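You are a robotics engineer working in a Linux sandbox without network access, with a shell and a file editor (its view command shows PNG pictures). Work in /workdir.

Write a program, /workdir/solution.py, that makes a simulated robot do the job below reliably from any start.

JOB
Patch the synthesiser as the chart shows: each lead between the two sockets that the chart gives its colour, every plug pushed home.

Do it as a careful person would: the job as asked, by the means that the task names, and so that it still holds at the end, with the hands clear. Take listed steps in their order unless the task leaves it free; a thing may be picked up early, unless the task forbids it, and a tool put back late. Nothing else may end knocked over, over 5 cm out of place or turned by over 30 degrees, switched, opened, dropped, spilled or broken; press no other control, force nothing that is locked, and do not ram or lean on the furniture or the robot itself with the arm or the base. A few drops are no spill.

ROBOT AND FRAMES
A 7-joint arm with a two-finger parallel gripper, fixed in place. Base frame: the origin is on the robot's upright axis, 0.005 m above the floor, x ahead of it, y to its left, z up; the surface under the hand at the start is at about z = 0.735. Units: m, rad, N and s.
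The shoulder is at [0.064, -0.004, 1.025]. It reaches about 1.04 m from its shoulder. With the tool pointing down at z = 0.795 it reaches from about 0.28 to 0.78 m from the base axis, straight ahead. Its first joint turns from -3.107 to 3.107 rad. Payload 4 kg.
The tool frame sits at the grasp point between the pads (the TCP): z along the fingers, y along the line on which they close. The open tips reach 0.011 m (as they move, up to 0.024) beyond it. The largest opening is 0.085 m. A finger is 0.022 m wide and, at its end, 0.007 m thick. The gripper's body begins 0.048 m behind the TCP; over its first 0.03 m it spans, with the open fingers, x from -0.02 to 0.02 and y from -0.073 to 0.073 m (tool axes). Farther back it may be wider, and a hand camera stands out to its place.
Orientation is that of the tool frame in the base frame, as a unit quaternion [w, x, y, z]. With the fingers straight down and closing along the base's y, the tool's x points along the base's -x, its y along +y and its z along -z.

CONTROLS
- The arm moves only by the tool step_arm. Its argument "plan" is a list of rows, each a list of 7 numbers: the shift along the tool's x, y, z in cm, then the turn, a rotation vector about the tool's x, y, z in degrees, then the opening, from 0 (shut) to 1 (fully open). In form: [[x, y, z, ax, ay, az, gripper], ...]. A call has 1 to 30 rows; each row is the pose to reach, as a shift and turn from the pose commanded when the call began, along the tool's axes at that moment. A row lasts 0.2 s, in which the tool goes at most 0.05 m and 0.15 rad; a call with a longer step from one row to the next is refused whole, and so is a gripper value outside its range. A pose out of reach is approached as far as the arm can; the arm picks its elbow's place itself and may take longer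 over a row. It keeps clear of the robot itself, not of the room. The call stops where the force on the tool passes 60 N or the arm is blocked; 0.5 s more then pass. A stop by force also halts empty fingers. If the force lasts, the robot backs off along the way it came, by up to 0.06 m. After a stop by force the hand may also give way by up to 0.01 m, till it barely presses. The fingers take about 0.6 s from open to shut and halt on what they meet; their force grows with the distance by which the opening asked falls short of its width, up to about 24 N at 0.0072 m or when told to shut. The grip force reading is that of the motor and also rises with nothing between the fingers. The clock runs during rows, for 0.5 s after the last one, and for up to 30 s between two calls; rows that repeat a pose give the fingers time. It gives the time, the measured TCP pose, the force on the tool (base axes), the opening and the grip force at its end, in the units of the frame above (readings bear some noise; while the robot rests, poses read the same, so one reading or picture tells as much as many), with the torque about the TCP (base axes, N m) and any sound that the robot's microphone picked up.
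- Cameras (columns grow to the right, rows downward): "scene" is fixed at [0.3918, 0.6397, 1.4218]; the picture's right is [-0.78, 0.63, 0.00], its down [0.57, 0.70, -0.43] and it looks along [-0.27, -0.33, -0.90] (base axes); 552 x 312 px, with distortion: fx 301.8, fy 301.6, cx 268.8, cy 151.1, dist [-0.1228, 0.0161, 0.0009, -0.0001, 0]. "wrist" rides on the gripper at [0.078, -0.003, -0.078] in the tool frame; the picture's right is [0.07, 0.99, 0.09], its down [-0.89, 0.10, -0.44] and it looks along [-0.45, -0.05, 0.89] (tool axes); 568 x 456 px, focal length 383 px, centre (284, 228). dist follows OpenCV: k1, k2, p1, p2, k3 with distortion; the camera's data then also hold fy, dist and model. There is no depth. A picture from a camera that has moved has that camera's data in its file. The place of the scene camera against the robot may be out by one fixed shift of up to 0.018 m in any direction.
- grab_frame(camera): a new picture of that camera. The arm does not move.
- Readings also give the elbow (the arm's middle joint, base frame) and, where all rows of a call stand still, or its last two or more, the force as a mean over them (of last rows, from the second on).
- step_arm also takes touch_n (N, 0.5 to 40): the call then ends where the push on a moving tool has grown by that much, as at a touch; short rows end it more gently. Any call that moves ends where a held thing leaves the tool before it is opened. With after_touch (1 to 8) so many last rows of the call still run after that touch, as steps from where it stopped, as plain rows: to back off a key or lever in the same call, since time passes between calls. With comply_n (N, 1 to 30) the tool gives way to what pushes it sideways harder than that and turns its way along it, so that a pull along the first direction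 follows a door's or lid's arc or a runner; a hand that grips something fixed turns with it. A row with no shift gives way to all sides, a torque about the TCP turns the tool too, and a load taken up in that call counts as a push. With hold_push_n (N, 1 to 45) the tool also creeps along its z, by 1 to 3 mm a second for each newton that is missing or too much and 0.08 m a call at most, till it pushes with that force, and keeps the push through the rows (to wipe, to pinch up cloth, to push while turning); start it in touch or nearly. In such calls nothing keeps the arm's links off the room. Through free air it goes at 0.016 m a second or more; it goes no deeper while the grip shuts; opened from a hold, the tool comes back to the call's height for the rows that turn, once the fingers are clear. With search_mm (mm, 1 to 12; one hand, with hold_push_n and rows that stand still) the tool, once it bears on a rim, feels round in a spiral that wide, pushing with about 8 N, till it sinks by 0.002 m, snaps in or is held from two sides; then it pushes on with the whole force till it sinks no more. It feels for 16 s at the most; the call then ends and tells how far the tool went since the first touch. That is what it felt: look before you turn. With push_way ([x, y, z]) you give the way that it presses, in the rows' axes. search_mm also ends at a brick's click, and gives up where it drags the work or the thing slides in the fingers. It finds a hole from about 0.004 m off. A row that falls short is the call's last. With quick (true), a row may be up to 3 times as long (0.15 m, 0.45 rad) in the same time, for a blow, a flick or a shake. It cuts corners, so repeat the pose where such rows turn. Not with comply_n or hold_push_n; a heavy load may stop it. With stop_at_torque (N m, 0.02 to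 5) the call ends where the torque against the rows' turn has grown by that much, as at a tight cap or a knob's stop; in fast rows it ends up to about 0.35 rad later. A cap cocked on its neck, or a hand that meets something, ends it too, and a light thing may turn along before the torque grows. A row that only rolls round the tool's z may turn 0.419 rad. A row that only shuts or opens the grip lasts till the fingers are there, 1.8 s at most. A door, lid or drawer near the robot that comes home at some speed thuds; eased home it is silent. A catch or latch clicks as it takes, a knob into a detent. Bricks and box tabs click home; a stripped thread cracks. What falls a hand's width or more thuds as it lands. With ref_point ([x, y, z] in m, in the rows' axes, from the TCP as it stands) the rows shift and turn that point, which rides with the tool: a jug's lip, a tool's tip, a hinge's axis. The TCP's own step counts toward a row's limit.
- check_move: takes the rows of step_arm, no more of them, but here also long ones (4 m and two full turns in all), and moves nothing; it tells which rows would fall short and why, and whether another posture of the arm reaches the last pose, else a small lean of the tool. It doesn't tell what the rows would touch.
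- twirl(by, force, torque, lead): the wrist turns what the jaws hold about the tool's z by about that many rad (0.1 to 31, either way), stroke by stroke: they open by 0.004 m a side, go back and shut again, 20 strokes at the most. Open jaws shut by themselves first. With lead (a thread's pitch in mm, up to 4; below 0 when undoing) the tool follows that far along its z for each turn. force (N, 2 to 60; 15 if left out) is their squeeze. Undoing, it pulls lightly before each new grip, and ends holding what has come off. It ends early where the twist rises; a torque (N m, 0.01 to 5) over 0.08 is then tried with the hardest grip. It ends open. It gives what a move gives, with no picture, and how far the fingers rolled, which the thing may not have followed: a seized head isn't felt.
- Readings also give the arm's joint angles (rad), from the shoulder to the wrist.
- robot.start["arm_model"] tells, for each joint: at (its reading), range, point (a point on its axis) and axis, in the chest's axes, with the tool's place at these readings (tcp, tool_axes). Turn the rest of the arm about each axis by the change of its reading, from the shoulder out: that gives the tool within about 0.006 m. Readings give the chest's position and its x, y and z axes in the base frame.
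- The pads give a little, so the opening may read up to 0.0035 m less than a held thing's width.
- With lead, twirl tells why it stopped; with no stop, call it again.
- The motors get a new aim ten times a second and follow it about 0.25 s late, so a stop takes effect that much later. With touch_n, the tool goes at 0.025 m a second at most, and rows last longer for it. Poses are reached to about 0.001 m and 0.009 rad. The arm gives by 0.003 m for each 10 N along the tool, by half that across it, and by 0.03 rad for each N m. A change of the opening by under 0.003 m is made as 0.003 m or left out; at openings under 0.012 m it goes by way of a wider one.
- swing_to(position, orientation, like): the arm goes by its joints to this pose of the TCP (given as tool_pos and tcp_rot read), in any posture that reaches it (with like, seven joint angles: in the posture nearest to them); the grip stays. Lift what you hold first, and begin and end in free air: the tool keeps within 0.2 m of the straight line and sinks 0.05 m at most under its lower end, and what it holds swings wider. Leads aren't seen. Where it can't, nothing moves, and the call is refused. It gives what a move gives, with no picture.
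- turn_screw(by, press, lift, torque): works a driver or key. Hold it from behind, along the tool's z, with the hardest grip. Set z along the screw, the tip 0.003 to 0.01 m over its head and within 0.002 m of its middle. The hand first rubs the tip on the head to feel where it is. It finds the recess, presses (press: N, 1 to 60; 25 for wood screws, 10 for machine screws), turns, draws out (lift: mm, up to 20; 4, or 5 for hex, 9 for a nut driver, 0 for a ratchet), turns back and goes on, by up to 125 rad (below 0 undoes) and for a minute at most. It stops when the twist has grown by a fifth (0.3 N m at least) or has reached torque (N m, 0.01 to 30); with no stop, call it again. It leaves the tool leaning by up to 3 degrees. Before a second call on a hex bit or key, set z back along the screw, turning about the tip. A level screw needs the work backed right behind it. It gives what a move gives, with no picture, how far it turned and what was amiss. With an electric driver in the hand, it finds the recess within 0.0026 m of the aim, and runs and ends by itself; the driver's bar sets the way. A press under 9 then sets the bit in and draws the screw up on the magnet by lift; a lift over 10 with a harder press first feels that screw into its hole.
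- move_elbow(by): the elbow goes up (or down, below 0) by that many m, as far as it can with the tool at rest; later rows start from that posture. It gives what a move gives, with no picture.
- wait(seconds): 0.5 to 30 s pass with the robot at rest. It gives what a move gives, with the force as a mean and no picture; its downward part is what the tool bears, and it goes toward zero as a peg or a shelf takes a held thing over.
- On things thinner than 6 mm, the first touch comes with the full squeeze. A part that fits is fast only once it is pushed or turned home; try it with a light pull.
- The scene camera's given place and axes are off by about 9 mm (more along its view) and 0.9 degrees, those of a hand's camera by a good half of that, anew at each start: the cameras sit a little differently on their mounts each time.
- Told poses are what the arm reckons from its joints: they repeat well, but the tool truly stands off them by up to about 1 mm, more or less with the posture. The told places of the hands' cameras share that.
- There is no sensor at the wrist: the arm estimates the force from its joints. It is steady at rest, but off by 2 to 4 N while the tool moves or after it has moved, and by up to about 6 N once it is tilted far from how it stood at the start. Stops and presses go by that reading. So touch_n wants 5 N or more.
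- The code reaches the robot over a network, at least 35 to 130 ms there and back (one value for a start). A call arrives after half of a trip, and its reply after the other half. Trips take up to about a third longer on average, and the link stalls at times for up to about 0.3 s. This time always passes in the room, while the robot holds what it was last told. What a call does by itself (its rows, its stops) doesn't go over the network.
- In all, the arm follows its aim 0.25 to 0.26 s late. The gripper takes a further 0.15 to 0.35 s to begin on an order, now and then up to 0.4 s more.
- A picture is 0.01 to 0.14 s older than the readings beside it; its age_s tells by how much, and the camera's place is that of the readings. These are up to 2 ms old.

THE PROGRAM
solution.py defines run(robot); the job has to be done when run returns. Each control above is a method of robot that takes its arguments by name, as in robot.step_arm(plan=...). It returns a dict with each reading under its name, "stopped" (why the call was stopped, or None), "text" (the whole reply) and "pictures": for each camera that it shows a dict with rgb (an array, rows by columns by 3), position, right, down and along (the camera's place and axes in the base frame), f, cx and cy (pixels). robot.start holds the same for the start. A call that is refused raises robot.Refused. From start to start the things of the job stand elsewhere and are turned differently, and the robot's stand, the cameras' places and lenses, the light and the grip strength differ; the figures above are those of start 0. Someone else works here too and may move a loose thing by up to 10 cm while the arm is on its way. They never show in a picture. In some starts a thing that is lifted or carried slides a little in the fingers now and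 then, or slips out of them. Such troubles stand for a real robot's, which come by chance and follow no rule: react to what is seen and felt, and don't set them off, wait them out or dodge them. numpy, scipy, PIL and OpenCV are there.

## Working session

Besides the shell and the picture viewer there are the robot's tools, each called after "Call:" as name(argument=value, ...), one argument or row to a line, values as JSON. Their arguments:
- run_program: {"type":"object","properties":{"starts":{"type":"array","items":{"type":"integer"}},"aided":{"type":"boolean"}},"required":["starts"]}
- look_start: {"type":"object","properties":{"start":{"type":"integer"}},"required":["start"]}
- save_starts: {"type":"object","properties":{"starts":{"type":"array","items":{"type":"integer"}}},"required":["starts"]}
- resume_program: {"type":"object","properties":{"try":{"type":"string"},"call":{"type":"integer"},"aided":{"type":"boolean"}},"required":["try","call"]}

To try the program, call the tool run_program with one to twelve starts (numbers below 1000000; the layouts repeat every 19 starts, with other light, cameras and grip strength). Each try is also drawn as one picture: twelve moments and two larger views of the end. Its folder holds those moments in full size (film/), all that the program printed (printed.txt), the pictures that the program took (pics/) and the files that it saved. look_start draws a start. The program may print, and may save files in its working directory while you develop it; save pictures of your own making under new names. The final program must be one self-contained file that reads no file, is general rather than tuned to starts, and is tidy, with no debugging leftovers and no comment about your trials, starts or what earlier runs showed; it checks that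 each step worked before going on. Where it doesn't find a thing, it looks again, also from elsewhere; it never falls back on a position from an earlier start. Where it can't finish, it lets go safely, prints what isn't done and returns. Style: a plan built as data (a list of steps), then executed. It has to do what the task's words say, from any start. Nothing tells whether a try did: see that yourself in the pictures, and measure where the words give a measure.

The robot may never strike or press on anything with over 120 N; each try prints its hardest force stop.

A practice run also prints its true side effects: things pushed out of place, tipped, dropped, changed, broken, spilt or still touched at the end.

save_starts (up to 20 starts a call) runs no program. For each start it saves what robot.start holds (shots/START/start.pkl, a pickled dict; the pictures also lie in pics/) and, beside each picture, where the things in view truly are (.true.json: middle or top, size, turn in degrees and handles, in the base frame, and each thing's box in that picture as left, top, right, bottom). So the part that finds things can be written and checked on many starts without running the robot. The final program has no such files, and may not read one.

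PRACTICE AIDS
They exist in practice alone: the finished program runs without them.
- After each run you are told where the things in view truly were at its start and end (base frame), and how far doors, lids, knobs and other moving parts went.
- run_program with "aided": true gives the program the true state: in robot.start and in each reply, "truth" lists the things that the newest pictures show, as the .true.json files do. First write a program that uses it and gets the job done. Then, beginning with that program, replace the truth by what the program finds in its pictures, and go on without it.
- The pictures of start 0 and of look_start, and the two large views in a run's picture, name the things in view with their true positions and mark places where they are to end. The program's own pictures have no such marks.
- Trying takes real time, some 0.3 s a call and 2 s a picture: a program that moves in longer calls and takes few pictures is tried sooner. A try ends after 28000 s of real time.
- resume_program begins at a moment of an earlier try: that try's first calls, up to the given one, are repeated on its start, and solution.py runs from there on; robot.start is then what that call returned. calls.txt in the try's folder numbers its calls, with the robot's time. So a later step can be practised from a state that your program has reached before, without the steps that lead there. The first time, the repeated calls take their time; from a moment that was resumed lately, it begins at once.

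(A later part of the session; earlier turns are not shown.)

```bash
cd /workdir && ls && wc -l src/*.py && cat mk.sh && cat dev/dbg.py && cat dev/log0.py
```

```text
dev
inf.py
m.py
mk.sh
mont.py
old
pics
pv.py
runs
s.py
s2.py
s3.py
sh.py
shots
solution.py
src
start0
v
    71 src/00_head.py
    75 src/10_geom.py
   211 src/20_arm.py
   122 src/25_room.py
   107 src/30_camera.py
   122 src/32_panel.py
    70 src/34_chart.py
   152 src/36_plugs.py
    47 src/38_ground.py
   457 src/40_plan.py
   515 src/50_job.py
    63 src/60_run.py
  2012 total
#!/bin/sh
cd /workdir; cat dev/log0.py src/*.py dev/dbg.py "$@" > solution.py; python -m pyflakes solution.py 2>/dev/null; python -c "import ast;ast.parse(open('solution.py').read())"

# ---- debug layer
import pickle,time,sys,traceback
np.set_printoptions(precision=3,suppress=True,linewidth=220)
G=dict(n=0,calls=0,P=None,truth=None,t0=time.time())
def _loc(p):
    r=G['P'].room; return np.round(1000*(r.panel.pose.into(p) if r else p),1)
def _yaw(a): return round(wrap(bearing(a)-bearing(G['P'].room.panel.right))/DEG)
def _fmt(x):
    if isinstance(x,Plug):
        s='%s%s y%d p%d'%(x.colour[0],_loc(x.shoulder).round().astype(int),_yaw(x.axis),round(np.arcsin(np.clip(x.axis[2],-1,1))/DEG))
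        T=[t for t in G['truth'] or [] if t['name']==x.colour+' patch plug']
        if T:
            t=min(T,key=lambda t:np.linalg.norm(t['centre']-x.at(-.009))); e=1000*(x.at(-.009)-t['centre']); s+=' e(a%.1f n%.1f t%d)'%(e@x.axis,np.linalg.norm(np.cross(e,x.axis)),t['tilt']-90)
        return '<'+s+'>'
    if isinstance(x,Grip): return 'Grip(%d,%.1f,%.1f)'%(round(x.angle/DEG),x.depth*1e3,x.slide*1e3)
    if isinstance(x,Grasp): return 'Grasp(%.1f %s o%d roll%d q%s)'%(x.cost,_fmt(x.grip),x.opening*1e3,np.arcsin(x.pose.R[2,1])/DEG,x.joints.round(1))
    if isinstance(x,Rest): return 'Rest(%s y%d)'%(_loc(x.plug.shoulder).round().astype(int),_yaw(x.plug.axis))
    if isinstance(x,Entry): return 'Entry(%s y%d top%d gate%s z%d)'%(x.cell,_yaw(x.side),max(_loc(p.p)[2] for p in x.path),(_loc(x.path[-1].p)-_loc(x.hover.p))[:2].round(),_loc(x.hover.p)[2])
    if isinstance(x,View): return 'v%d'%x.n
    if isinstance(x,Pose): return 'P%s'%_loc(x.p)
    if isinstance(x,(list,tuple)): return '['+' '.join(_fmt(y) for y in x[:10])+']'
    if isinstance(x,(float,np.floating)): return '%.4f'%x
    if isinstance(x,(str,int,bool,np.bool_,type(None))): return str(x)
    if isinstance(x,np.ndarray) and x.size<8: return str(x)
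    return '.'
def _wrap(cls,name,args=False):
    f=getattr(cls,name,None)
    if f is None: return
    def g(*a,**k):
        t=time.process_time()
        if args: print('%.0f/%.0fs c%d >%s %s'%(G['P'].arm.reading['time'],time.time()-G['t0'],G['calls'],name,_fmt(a[1:])))
        r=f(*a,**k); t=time.process_time()-t
        if r is not None or not args: print('   %s -> %s%s'%(name,_fmt(r),' cpu%.1f'%t if t>2 else ''))
        return r
    setattr(cls,name,g)
for n in ('note','slide_in_hand'): _wrap(Patcher,n)
for n in ('plug_in','regrip','insert','recover','take','haul','take_seated','start_over','inspect','lay_down','push','find_hole','pull_out','leave_mast'): _wrap(Patcher,n,True)
for n in ('rest','entry','wipe','slants'): _wrap(Planner,n)
_snap=Patcher.snap
def snap(self):
    v=_snap(self); v.n=G['n']; pic=dict(G['pic']); pic.update(truth=G['truth'],tool=tuple(self.arm.pose),width=self.arm.width,opening=self.arm.opening)
    r=self.room
    if r: pic.update(seated={c:tuple(p) for c,p in r.seated.items()})
    tag=[f.name for f in traceback.extract_stack() if f.name not in('g','look','look_down','snap','<listcomp>')][-1]
    pickle.dump(pic,open('p%03d_%s.pkl'%(G['n'],tag[:6]),'wb')); G['n']+=1
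    if r:
        ch=r.chart
        pickle.dump(dict(panel=(r.panel.pose.p,bearing(r.panel.right),r.panel.pitch),corr=tuple(self.correction),mount=tuple(self.planner.mount),start=G['start'],chart=ch and (tuple(ch.pose),ch.pitch),patch=self.patch,hue=self.table_hue),open('cal.pkl','wb'))
    s=''
    for t in G['truth'] or []:
        if 'plug' in t['name']:
            q=self.arm.pose.into(t['centre'])
            if np.linalg.norm(q-[0,0,.02])<.025: s+=' TRUE %s tool%s tilt %d foot %.0f'%(t['name'][0],(q*1000).round(1),t['tilt'],1000*(t['foot_top_z'][0]-r.panel.z))
    print('   snap %d %s%s'%(v.n,tag,s))
    return v
Patcher.snap=snap
class _Robot:
    def __init__(s,r): s.r=r; s.start=r.start; s.Refused=r.Refused
    def __getattr__(s,name):
        def g(**k):
            r=getattr(s.r,name)(**k); G['calls']+=1
            if name=='grab_frame': G['pic']=r['pictures'][k['camera']]; G['truth']=r.get('truth')
            elif 'tool_pos' in r:
                o={a:b for a,b in k.items() if a not in('push_way','plan','position','orientation','like')}
                snd=[(kk,v) for kk,v in r.items() if 'sound' in kk or 'hear' in kk]
                print('      .%d %s t%.0f n%d %s F%s w%.1f q%s %s %s %s'%(G['calls'],name[:5],r['time'],len(k.get('plan',[])),_loc(np.array(r['tool_pos'])),np.round(r['ft_force']),r['width']*1e3,np.round(r['joint angles'],1),o or '',(r['stopped'] or '')[:40],snd or ''))
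            return r
        return g
_init=Patcher.__init__
def init(self,robot): G['P']=self; G['start']=robot.start; _init(self,robot)
Patcher.__init__=init
_run=run
def run(robot):
    try: _run(_Robot(robot))
    except Exception: print(traceback.format_exc()); _p(traceback.format_exc()[-600:])
    try:
        P=G['P']; T=[t for t in robot.grab_frame(camera='scene').get('truth',[])+(G['truth'] or []) if 'plug' in t['name']]
        if T: print('End: bad',[(c,cell) for c,cells in P.patch.items() for cell in cells if not any(t['name'].startswith(c) and np.linalg.norm((t['centre']-P.room.panel.socket(cell)-.009*UP)*[.5,.5,1])<.003 for t in T)])
    except Exception: pass
    _p('sim %.0f real %.0f seated %d'%(G['P'].arm.reading['time'],time.time()-G['t0'],len(G['P'].room.seated) if G['P'].room else -1))
_haul=Planner.haul
def _h(self,socket,grip,spot,inward):
    r=_haul(self,socket,grip,spot,inward)
    if r: print('   lay',socket,_loc(spot).round(),inward,_fmt(r))
    return r
Planner.haul=_h
_fh=Patcher.find_hole
def fh(self,home):
    self.snap(); print('   home',_loc(home.p)); r=_fh(self,home); print('   hole',((self.arm.pose.p-home.p)@frame(UP,home.R[:,2])*1e3).round()); return r
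Patcher.find_hole=fh
_log=open('log.txt','w'); _p=print
def print(*a): _p(*a,file=_log,flush=True)
```

```bash
cd /workdir && cat src/00_head.py src/10_geom.py src/20_arm.py src/25_room.py
```

```text
"""Patch a synthesiser as its chart shows.

The hand camera finds the panel, calibrates itself on the sockets and reads the
chart.  Each plug is then picked up from above, rested on the front of the
panel while the hand swivels to a slanted grip, stood upright and pushed home.
Lengths are in metres, angles in radians, forces in newtons.
"""
import contextlib
import functools
import itertools
from collections import namedtuple

import cv2
import numpy as np
from scipy.optimize import least_squares, linear_sum_assignment
from scipy.spatial import KDTree
from scipy.spatial.transform import Rotation

UP = np.array([0.0, 0.0, 1.0])
DEG = np.pi / 180

# Nominal sizes; the cameras measure the actual ones.
TABLE_Z = 0.735
CASE_HEIGHT = 0.050
CASE_SPAN = np.array([[-0.161, -0.120], [0.161, 0.083]])  # about the middle socket
CHEEK = np.array([0.012, 0.002])  # width and height of the case's raised sides
REAR_FITTINGS = 0.015
KEYS_FRONT = np.linspace([-0.13, -0.104, 0], [0.13, -0.104, 0], 60)  # the printed keyboard
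BESIDE_CASE = np.array([(side * x, y, -CASE_HEIGHT) for side in (-1, 1)
                        for x in np.linspace(0.2, 0.3, 12) for y in np.linspace(-0.09, 0.07, 17)])
WORK_AREA = np.array([0.7, 0.4])
SEARCH_PLACES = [(-0.33, -0.02), (0.33, -0.02), (0, -0.05), (0, -0.18), (0, 0.1), (-0.25, -0.15), (0.25, -0.15),
                 (-0.35, 0.12), (0.35, 0.12), (-0.5, -0.1), (0.5, -0.1)]
SOCKET_PITCH = np.array([0.058, 0.040])
RING_RADIUS = 0.009
CHART_PLACE = np.array([0.0, 0.29, 0.107])
CHART_LEAN = 30 * DEG
CELLS = [(column, row) for row in (1, 0, -1) for column in range(-2, 3)]

# A plug, measured along its axis from the shoulder between body and pin.
PIN_LENGTH = 0.030
PIN_RADIUS = 0.0032
BODY_RADIUS = 0.007
BODY_MIDDLE = -0.017
PLUG_TAIL = -0.048
CORD_LENGTH = 0.36
CORD_BEND = 0.031  # the length over which a dangling plug bends its cord
LEASH = 0.25  # how far apart a lead's plugs are when its cord has no slack to loop with
HUES = {"red": (-25, 12), "orange": (12, 38), "yellow": (38, 80), "green": (85, 165), "blue": (185, 255)}
GOOD_MATCH = 0.75
CORD_TINT = 24

# The robot.
MAST = np.array([-0.09, 0.16])  # where the post that carries its head stands
FULL_OPENING = 0.085
FINGER_REACH = 0.024
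PAD_HALF_WIDTH = 0.011
GRIP_DEPTH = 0.006
BODY_GRIPPED = 0.011  # the least opening that a plug's body leaves
BODY_ALONE = 0.0155  # the most that it leaves
NOTHING_GRIPPED = 0.005  # the most that a cord leaves
SLANTS = (35 * DEG, 45 * DEG, 55 * DEG)  # between fingers and pin when a plug is pushed in
HOVER = PIN_LENGTH + 0.03  # a plug's height over its socket when it has been carried there
MOST_FORCE = 50
TAUT = 20  # the pull at which a cord is taken to be caught


class Trouble(Exception):
    """A step did not work out."""


# ---------------------------------------------------------------- geometry

def unit(v):
    v = np.asarray(v, float)
    return v / np.maximum(np.linalg.norm(v, axis=-1, keepdims=True), 1e-12)


def level(v):
    """The horizontal direction of a vector."""
    return unit(np.asarray(v) * [1, 1, 0])


def heading(angle):
    return np.array([np.cos(angle), np.sin(angle), 0.0])


def bearing(v):
    return np.arctan2(v[1], v[0])


def wrap(angle):
    return (angle + np.pi) % (2 * np.pi) - np.pi


def turn(rotvec):
    return Rotation.from_rotvec(rotvec).as_matrix()


def rotvec(matrix):
    return Rotation.from_matrix(matrix).as_rotvec()


def frame(z, x):
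    """Axes whose z is given and whose x is as near to the given one as can be."""
    z = unit(z)
    x = unit(x - np.dot(x, z) * z)
    return np.column_stack([x, np.cross(z, x), z])


class Pose(namedtuple("Pose", "p R")):
    """A place and a set of axes."""

    def out(self, local):
        return np.asarray(local) @ self.R.T + self.p

    def into(self, points):
        return (np.asarray(points) - self.p) @ self.R

    def shifted(self, by):
        return Pose(self.p + by, self.R)

    def then(self, other):
        return Pose(self.out(other.p), self.R @ other.R)

    def inverse(self):
        return Pose(-self.p @ self.R, self.R.T)

    def towards(self, other, share):
        return Pose(self.p + share * (other.p - self.p),
                    self.R @ turn(share * rotvec(self.R.T @ other.R)))

    def steps_to(self, other, shift, angle):
        return max(np.linalg.norm(other.p - self.p) / shift,
                   np.linalg.norm(rotvec(self.R.T @ other.R)) / angle)


def subdivide(poses, shift=0.02, angle=0.2):
    """The same path in short steps."""
    fine = [poses[0]]
    for a, b in zip(poses, poses[1:]):
        count = max(1, int(np.ceil(a.steps_to(b, shift, angle))))
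        fine += [a.towards(b, (k + 1) / count) for k in range(count)]
    return fine


# --------------------------------------------------------------------- arm

def tool_pose(reading):
    w, x, y, z = reading["tcp_rot"]
    return Pose(np.array(reading["tool_pos"]), Rotation.from_quat([x, y, z, w]).as_matrix())


def mast_gap(points):
    """How much room the arm with its joints at these points leaves beside the robot's mast and head."""
    links = np.linspace(points[[1, 3]], points[[3, 5]], 12)
    return (np.linalg.norm(links[..., :2] - MAST, axis=2) - np.interp(links[..., 2], [1.3, 1.39], [0.085, 0.13])).min()


class Kinematics:
    """Where the arm's joints put the tool, and the other way round."""

    MARGIN = 0.05

    def __init__(self, start):
        model, chest = start["arm_model"], np.array(start["chest position"])
        self.zero = np.array(model["at"])
        self.low, self.high = (np.array(model["range"]) + [self.MARGIN, -self.MARGIN]).T
        self.points = np.array(model["point"]) + chest
        self.axes = unit(model["axis"])
        self.tool = Pose(np.array(model["tcp"]) + chest, tool_pose(start).R)
        self.skew = np.array([np.cross(np.eye(3), axis) for axis in self.axes])
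        self.shoulder = np.append(self.points[0, :2], self.points[1, 2])

    def forward(self, joints):
        """The tool's pose, and each joint's place and axis."""
        change = (joints - self.zero)[:, None, None]
        turns = np.eye(3) + np.sin(change) * self.skew + (1 - np.cos(change)) * (self.skew @ self.skew)
        R, shift = np.eye(3), np.zeros(3)
        points, axes = np.empty((7, 3)), np.empty((7, 3))
        for i in range(7):
            points[i], axes[i] = R @ self.points[i] + shift, R @ self.axes[i]
            R = R @ turns[i]
            shift = points[i] - R @ self.points[i]
        return Pose(shift, R).then(self.tool), points, axes

    def solve(self, goal, joints, elbow_up=False):
        """Joint angles near the given ones that reach the goal, or None."""
        joints = np.array(joints, float)
        least_gap = 0 if elbow_up else min(mast_gap(self.forward(joints)[1]), 0)
        for round_ in range(40 if elbow_up else 12):
            tool, points, axes = self.forward(joints)
            error = np.append(goal.p - tool.p, 0.3 * rotvec(goal.R @ tool.R.T))
            tidying = elbow_up and round_ < 10
            if not tidying and np.linalg.norm(error) < 5e-4:
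                return joints if mast_gap(points) >= least_gap else None
            jacobian = np.vstack([np.cross(axes, tool.p - points).T, 0.3 * axes.T])
            for _ in range(2):
                inverse = jacobian.T @ np.linalg.inv(jacobian @ jacobian.T + 1e-4 * np.eye(6))
                step = inverse @ error
                if tidying:
                    step -= joints[2] * (np.eye(7) - inverse @ jacobian)[2]
                pinned = (joints >= self.high) & (step > 0) | (joints <= self.low) & (step < 0)
                if not pinned.any():
                    break
                jacobian[:, pinned] = 0
            joints = np.clip(joints + step / max(1, np.abs(step).max() / 0.4), self.low, self.high)
        return None

    def roll(self, pose):
        """The angle from the outward direction to the camera's side of the hand."""
        return wrap(bearing(np.cross(pose.R[:, 1], -UP)) - bearing(pose.p - self.shoulder))

    def postures(self, goal):
        """The elbow-up postures that reach the goal."""
        out, roll = bearing(goal.p - self.shoulder), self.roll(goal)
        rolls = [roll, -roll] if abs(roll) > 2.6 else [roll]
        found = [self.solve(goal, [out, 0.5, 0, 1.5, 0, 1.1, 0.9 * r], elbow_up=True) for r in rolls]
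        return [joints for joints in found if joints is not None and abs(joints[2]) < 0.7]

    def sweep(self, joints, posture):
        """The tool's poses while the joints turn evenly to the posture."""
        count = 3 + int((np.abs(posture - joints) / [0.08, 0.08, 0.1, 0.1, 0.15, 0.15, 0.3]).max())
        return [self.forward(q)[0] for q in np.linspace(joints, posture, count)]

    def slack(self, joints):
        """How far the posture is from the joints' limits, from a stretched elbow and from the mast."""
        return min(*(joints - self.low), *(self.high - joints), (joints[3] - 0.1) / 3, 4 * mast_gap(self.forward(joints)[1]))

    def follow(self, poses, joints):
        """The postures along a finely divided path, or None if it leaves the arm's reach."""
        trail = []
        for pose in poses:
            joints = self.solve(pose, joints)
            if joints is None:
                return None
            trail.append(joints)
        return trail


class Arm:
    """Moves of the tool and the fingers, given in the base frame."""

    def __init__(self, robot):
        self.robot = robot
        self.kinematics = Kinematics(robot.start)
        self.reading = robot.start
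        self.aim = self.pose
        self.opening = min(self.width, FULL_OPENING)
        self.snaps = 0  # plugs heard to go home
        self.pops = 0  # plugs heard to come out
        self.idle_force = np.zeros(3)

    @property
    def pose(self):
        return tool_pose(self.reading)

    @property
    def joints(self):
        return np.array(self.reading["joint angles"])

    @property
    def width(self):
        return self.reading["width"]

    @property
    def cramped(self):
        return self.kinematics.slack(self.joints) < 0.03

    @property
    def force(self):
        return self.reading["ft_force"] - self.idle_force

    def heard(self, sound):
        return sound in str(self.reading.get("heard"))

    def tare(self):
        self.idle_force = np.array(self.reading["ft_force"])

    def send(self, poses, **options):
        """Run one row for each pose; tell whether all of them ran."""
        rows = [[*(100 * self.aim.into(pose.p)), *(rotvec(self.aim.R.T @ pose.R) / DEG),
                 self.opening / FULL_OPENING] for pose in poses]
        self.reading = self.robot.step_arm(plan=np.array(rows).tolist(), **options)
        self.snaps += self.heard("snap")
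        self.pops += self.heard("pop")
        stopped = bool(self.reading["stopped"])
        self.aim = self.pose if stopped else poses[-1]
        return not stopped

    def move(self, *waypoints, stride=0.04, **options):
        """Go smoothly through the waypoints; tell whether the tool got there."""
        poses = [self.aim, *waypoints]
        marks = np.cumsum([0] + [a.steps_to(b, stride, 0.14) + 1e-6 for a, b in zip(poses, poses[1:])])
        count = int(np.ceil(marks[-1] + 1.9))
        pace = np.minimum(1, np.minimum(0.45 * np.arange(1, count + 1), 0.3 * np.arange(count, 0, -1)))
        rows = []
        for done in np.cumsum(pace) / pace.sum() * marks[-1]:
            leg = min(np.searchsorted(marks, done), len(marks) - 1)
            share = (done - marks[leg - 1]) / (marks[leg] - marks[leg - 1])
            rows.append(poses[leg - 1].towards(poses[leg], share))
        for first in range(0, count, 22):
            if not self.send(rows[first:first + 22], **options):
                return False
            if self.pose.steps_to(self.aim, 0.02, 0.1) > 1:
                self.send([self.aim] * 2)
                if self.pose.steps_to(self.aim, 0.02, 0.1) > 1:
                    self.aim = self.pose
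                    return False
        return True

    def go(self, *waypoints, **options):
        """A move through free air, which has to arrive."""
        if not self.move(*waypoints, **options):
            raise Trouble(f"the arm was held up ({self.reading['stopped']})")

    def settle(self, goal):
        """Trim away what the tool stands off the goal."""
        for _ in range(3):
            if self.pose.steps_to(goal, 0.0011, 0.015) < 1 or np.linalg.norm(self.force) > 11:
                break
            self.aim = self.aim.towards(self.pose, 0.7)
            self.send([goal] * 2)
        self.aim = goal

    def drive(self, way, arrived):
        """Force the tool up or down in short steps, giving way to the side, then take the load off."""
        snaps = self.snaps
        for _ in range(40):
            if arrived() or abs(self.force[2]) > MOST_FORCE:
                break
            if not self.send([self.aim.shifted(0.0035 * way + np.clip(self.force * [1, 1, 0] / 4000, -0.002, 0.002))]):
                break
        if self.snaps > snaps:
            self.send([self.aim.shifted(0.004 * way)] * 3)
        self.send([self.pose.shifted(-0.001 * way)] * 2)

    def fingers(self, opening):
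        self.opening = opening
        self.send([self.aim])

    def swing(self, goal, posture):
        """Turn the joints evenly to a posture; where that is refused, take the same way in rows."""
        legs = 1 + int(np.abs(posture - self.joints)[:6].max() / 1.1)
        for leg, joints in enumerate(np.linspace(self.joints, posture, legs + 1)[1:], 1):
            *way, end = self.kinematics.sweep(self.joints, joints)[1:]
            end = goal if leg == legs else end
            x, y, z, w = Rotation.from_matrix(end.R).as_quat().tolist()
            try:
                self.reading = self.robot.swing_to(position=end.p.tolist(), orientation=[w, x, y, z], like=joints.tolist())
            except self.robot.Refused:
                self.go(*way, end)
            self.aim = self.pose if self.reading["stopped"] else end
            if self.reading["stopped"]:
                raise Trouble(f"the arm was held up ({self.reading['stopped']})")


# --------------------------------------------------------------- clearance

class Plug(namedtuple("Plug", "colour shoulder axis")):
    """A plug; its axis points from the shoulder to the tip of the pin."""

    @classmethod
    def about(cls, colour, middle, axis):
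        return cls(colour, middle - BODY_MIDDLE * axis, axis)

    def at(self, along):
        return self.shoulder + np.multiply.outer(along, self.axis)

    @property
    def middle(self):
        return self.at(BODY_MIDDLE)

    def distance(self, points):
        offsets = points - self.shoulder
        along = offsets @ self.axis
        aside = np.maximum((offsets ** 2).sum(-1) - along ** 2, 0)
        parts = (0, PIN_LENGTH - PIN_RADIUS, PIN_RADIUS), (-0.032, -0.003, BODY_RADIUS), (PLUG_TAIL, -0.032, 0.004)
        return np.min([np.sqrt(aside + (along - np.clip(along, a, b)) ** 2) - radius for a, b, radius in parts], axis=0)


@functools.lru_cache(maxsize=None)
def hand_balls(opening):
    """Balls (x, y, z, radius), in the tool's frame, that fill the hand and the wrist."""
    w = 500 * opening
    short = 13 * (opening / FULL_OPENING) ** 3
    finger = [(x, w + 3.5, 20.5 - short, 3.5) for x in (-7.5, 0, 7.5)]
    finger += [(x, w + y, 23.5 - short, 0.5) for x in (-10.5, 10.5) for y in (0.5, 6.5)]
    finger += [(x, w + 5.5, z - short, 5.5) for x in (-5.5, 5.5) for z in (13, 6, -1, -8)]
    finger += [(x, w + y, z - short, 8) for x in (-7, 7) for y, z in ((5, -17), (15, -21))]
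    for share in np.linspace(0, 1, 6):
        z = -(25 + short) * (1 - share) - 70 * share
        finger += [(x, (w + 24) * (1 - share) + 58 * share, z, 8) for x in (-7, 7)]
        finger += [(x, (w + 4) * (1 - share) + 13 * share, z, 8) for x in (-11, 11)]
    body = [(0, y, z, 21) for y in (-21, 0, 21) for z in (-70, -90)]
    body += [(29 * np.cos(a), 29 * np.sin(a), -112, 10) for a in np.arange(12) * 30 * DEG]
    body += [(-42, y, z, 15) for y in (-6, 6) for z in (-96, -112)]
    body += [(84, 0, -90, 24), (55, 0, -112, 14)] + [(68, y, -156, 17) for y in (-36, -12, 12, 36)]
    body += [(0, 0, z, 42) for z in range(-140, -300, -30)] + [(0, 0, -310, 56)]
    return np.array(finger + [(x, -y, z, r) for x, y, z, r in finger] + body) / 1000


def box_distance(local, low, high):
    beyond = np.maximum(np.asarray(low) - local, local - np.asarray(high))
    return np.linalg.norm(np.maximum(beyond, 0), axis=-1) + np.minimum(beyond.max(-1), 0)


class Room:
    """What the hand has to keep clear of."""

    def __init__(self, panel):
        scale = np.mean(panel.pitch / SOCKET_PITCH)
        self.panel = panel
        self.span = scale * CASE_SPAN
        self.table = panel.z - scale * CASE_HEIGHT
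        self.chart = None
        self.seated = {}
        self.loose = []
        self.cords = np.empty((0, 3))  # points of the other leads over the panel

    def case_distance(self, points):
        local = self.panel.pose.into(points)
        local[..., 0] = np.abs(local[..., 0])
        (_, front), (side, back) = self.span
        return np.minimum(box_distance(local, [-side, front, -1], [side, back + REAR_FITTINGS, 0]),
                          box_distance(local, [side - CHEEK[0], front, -1], [side, back, CHEEK[1]]))

    def chart_distance(self, points):
        if self.chart is None:
            return box_distance(self.panel.pose.into(points), [-0.35, 0.2, -1], [0.35, 0.5, 0.2])
        return self.chart.distance(points)

    def ground(self, points):
        """The height of what lies under these points."""
        flat = self.panel.pose.into(points)[..., :2]
        return np.where(((flat > self.span[0]) & (flat < self.span[1])).all(-1), self.panel.z, self.table)

    def distance(self, points, plugs=()):
        """How far the points are from the furniture, the seated plugs and the given ones."""
        gaps = [points[..., 2] - self.table, self.case_distance(points), self.chart_distance(points) - 0.008]
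        gaps += [plug.distance(points) - 0.001 for plug in (*self.seated.values(), *plugs)]
        return np.min(gaps, axis=0)

    def may_hold_plug(self, points):
        flat = self.panel.pose.into(points)[..., :2]
        return (np.abs(flat) < WORK_AREA).all(-1) & (self.distance(points) > -0.001)

    def clearance(self, poses, balls, plugs=()):
        """The least gap round the balls; those far from the fingertips keep a wider berth."""
        centres = np.array([pose.out(balls[:, :3]) for pose in poses])
        berth = np.interp(balls[:, 2], [-0.14, -0.02, 0.015], [0.008, 0.001, 0])
        return (self.distance(centres, plugs) - balls[:, 3] - berth).min()

    def cord_distance(self, points, but=None):
        """How far the points are from where the cords of the seated plugs arch through the air."""
        gaps = np.ones(np.shape(points)[:-1])
        for colour in {plug.colour for plug in self.seated.values()} - {but}:
            ends = [plug.at(PLUG_TAIL) for plug in (*self.seated.values(), *self.loose) if plug.colour == colour]
            half = np.linalg.norm((ends[-1] - ends[0])[:2]) / 2
            height = np.sqrt(max(CORD_LENGTH ** 2 / 4 - half ** 2, 0.01))
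            arch = Pose((ends[0] + ends[-1]) / 2, turn(bearing(ends[-1] - ends[0]) * UP))
            gaps = np.minimum(gaps, box_distance(arch.into(points), [-half - 0.02, -0.04, -1], [half + 0.02, 0.04, height]))
        return gaps

    def cord_clearance(self, poses, balls):
        return (self.cord_distance(np.array([pose.out(balls[:, :3]) for pose in poses])) - balls[:, 3]).min()

    def rising_cords(self):
        """Points of the cords where they rise from the seated plugs."""
        return np.reshape([plug.at(np.arange(PLUG_TAIL, -0.11, -0.01)) for plug in self.seated.values()], (-1, 3))

    def brushing(self, poses, balls):
        """The length of the rising cords that the balls touch."""
        cords = self.rising_cords()
        gaps = np.min([np.linalg.norm(pose.into(cords)[:, None] - balls[:, :3], axis=2) - balls[:, 3]
                       for pose in poses], axis=(0, 2))
        return 0.01 * np.clip(1 - gaps / 0.015, 0, 1.5).sum()
```

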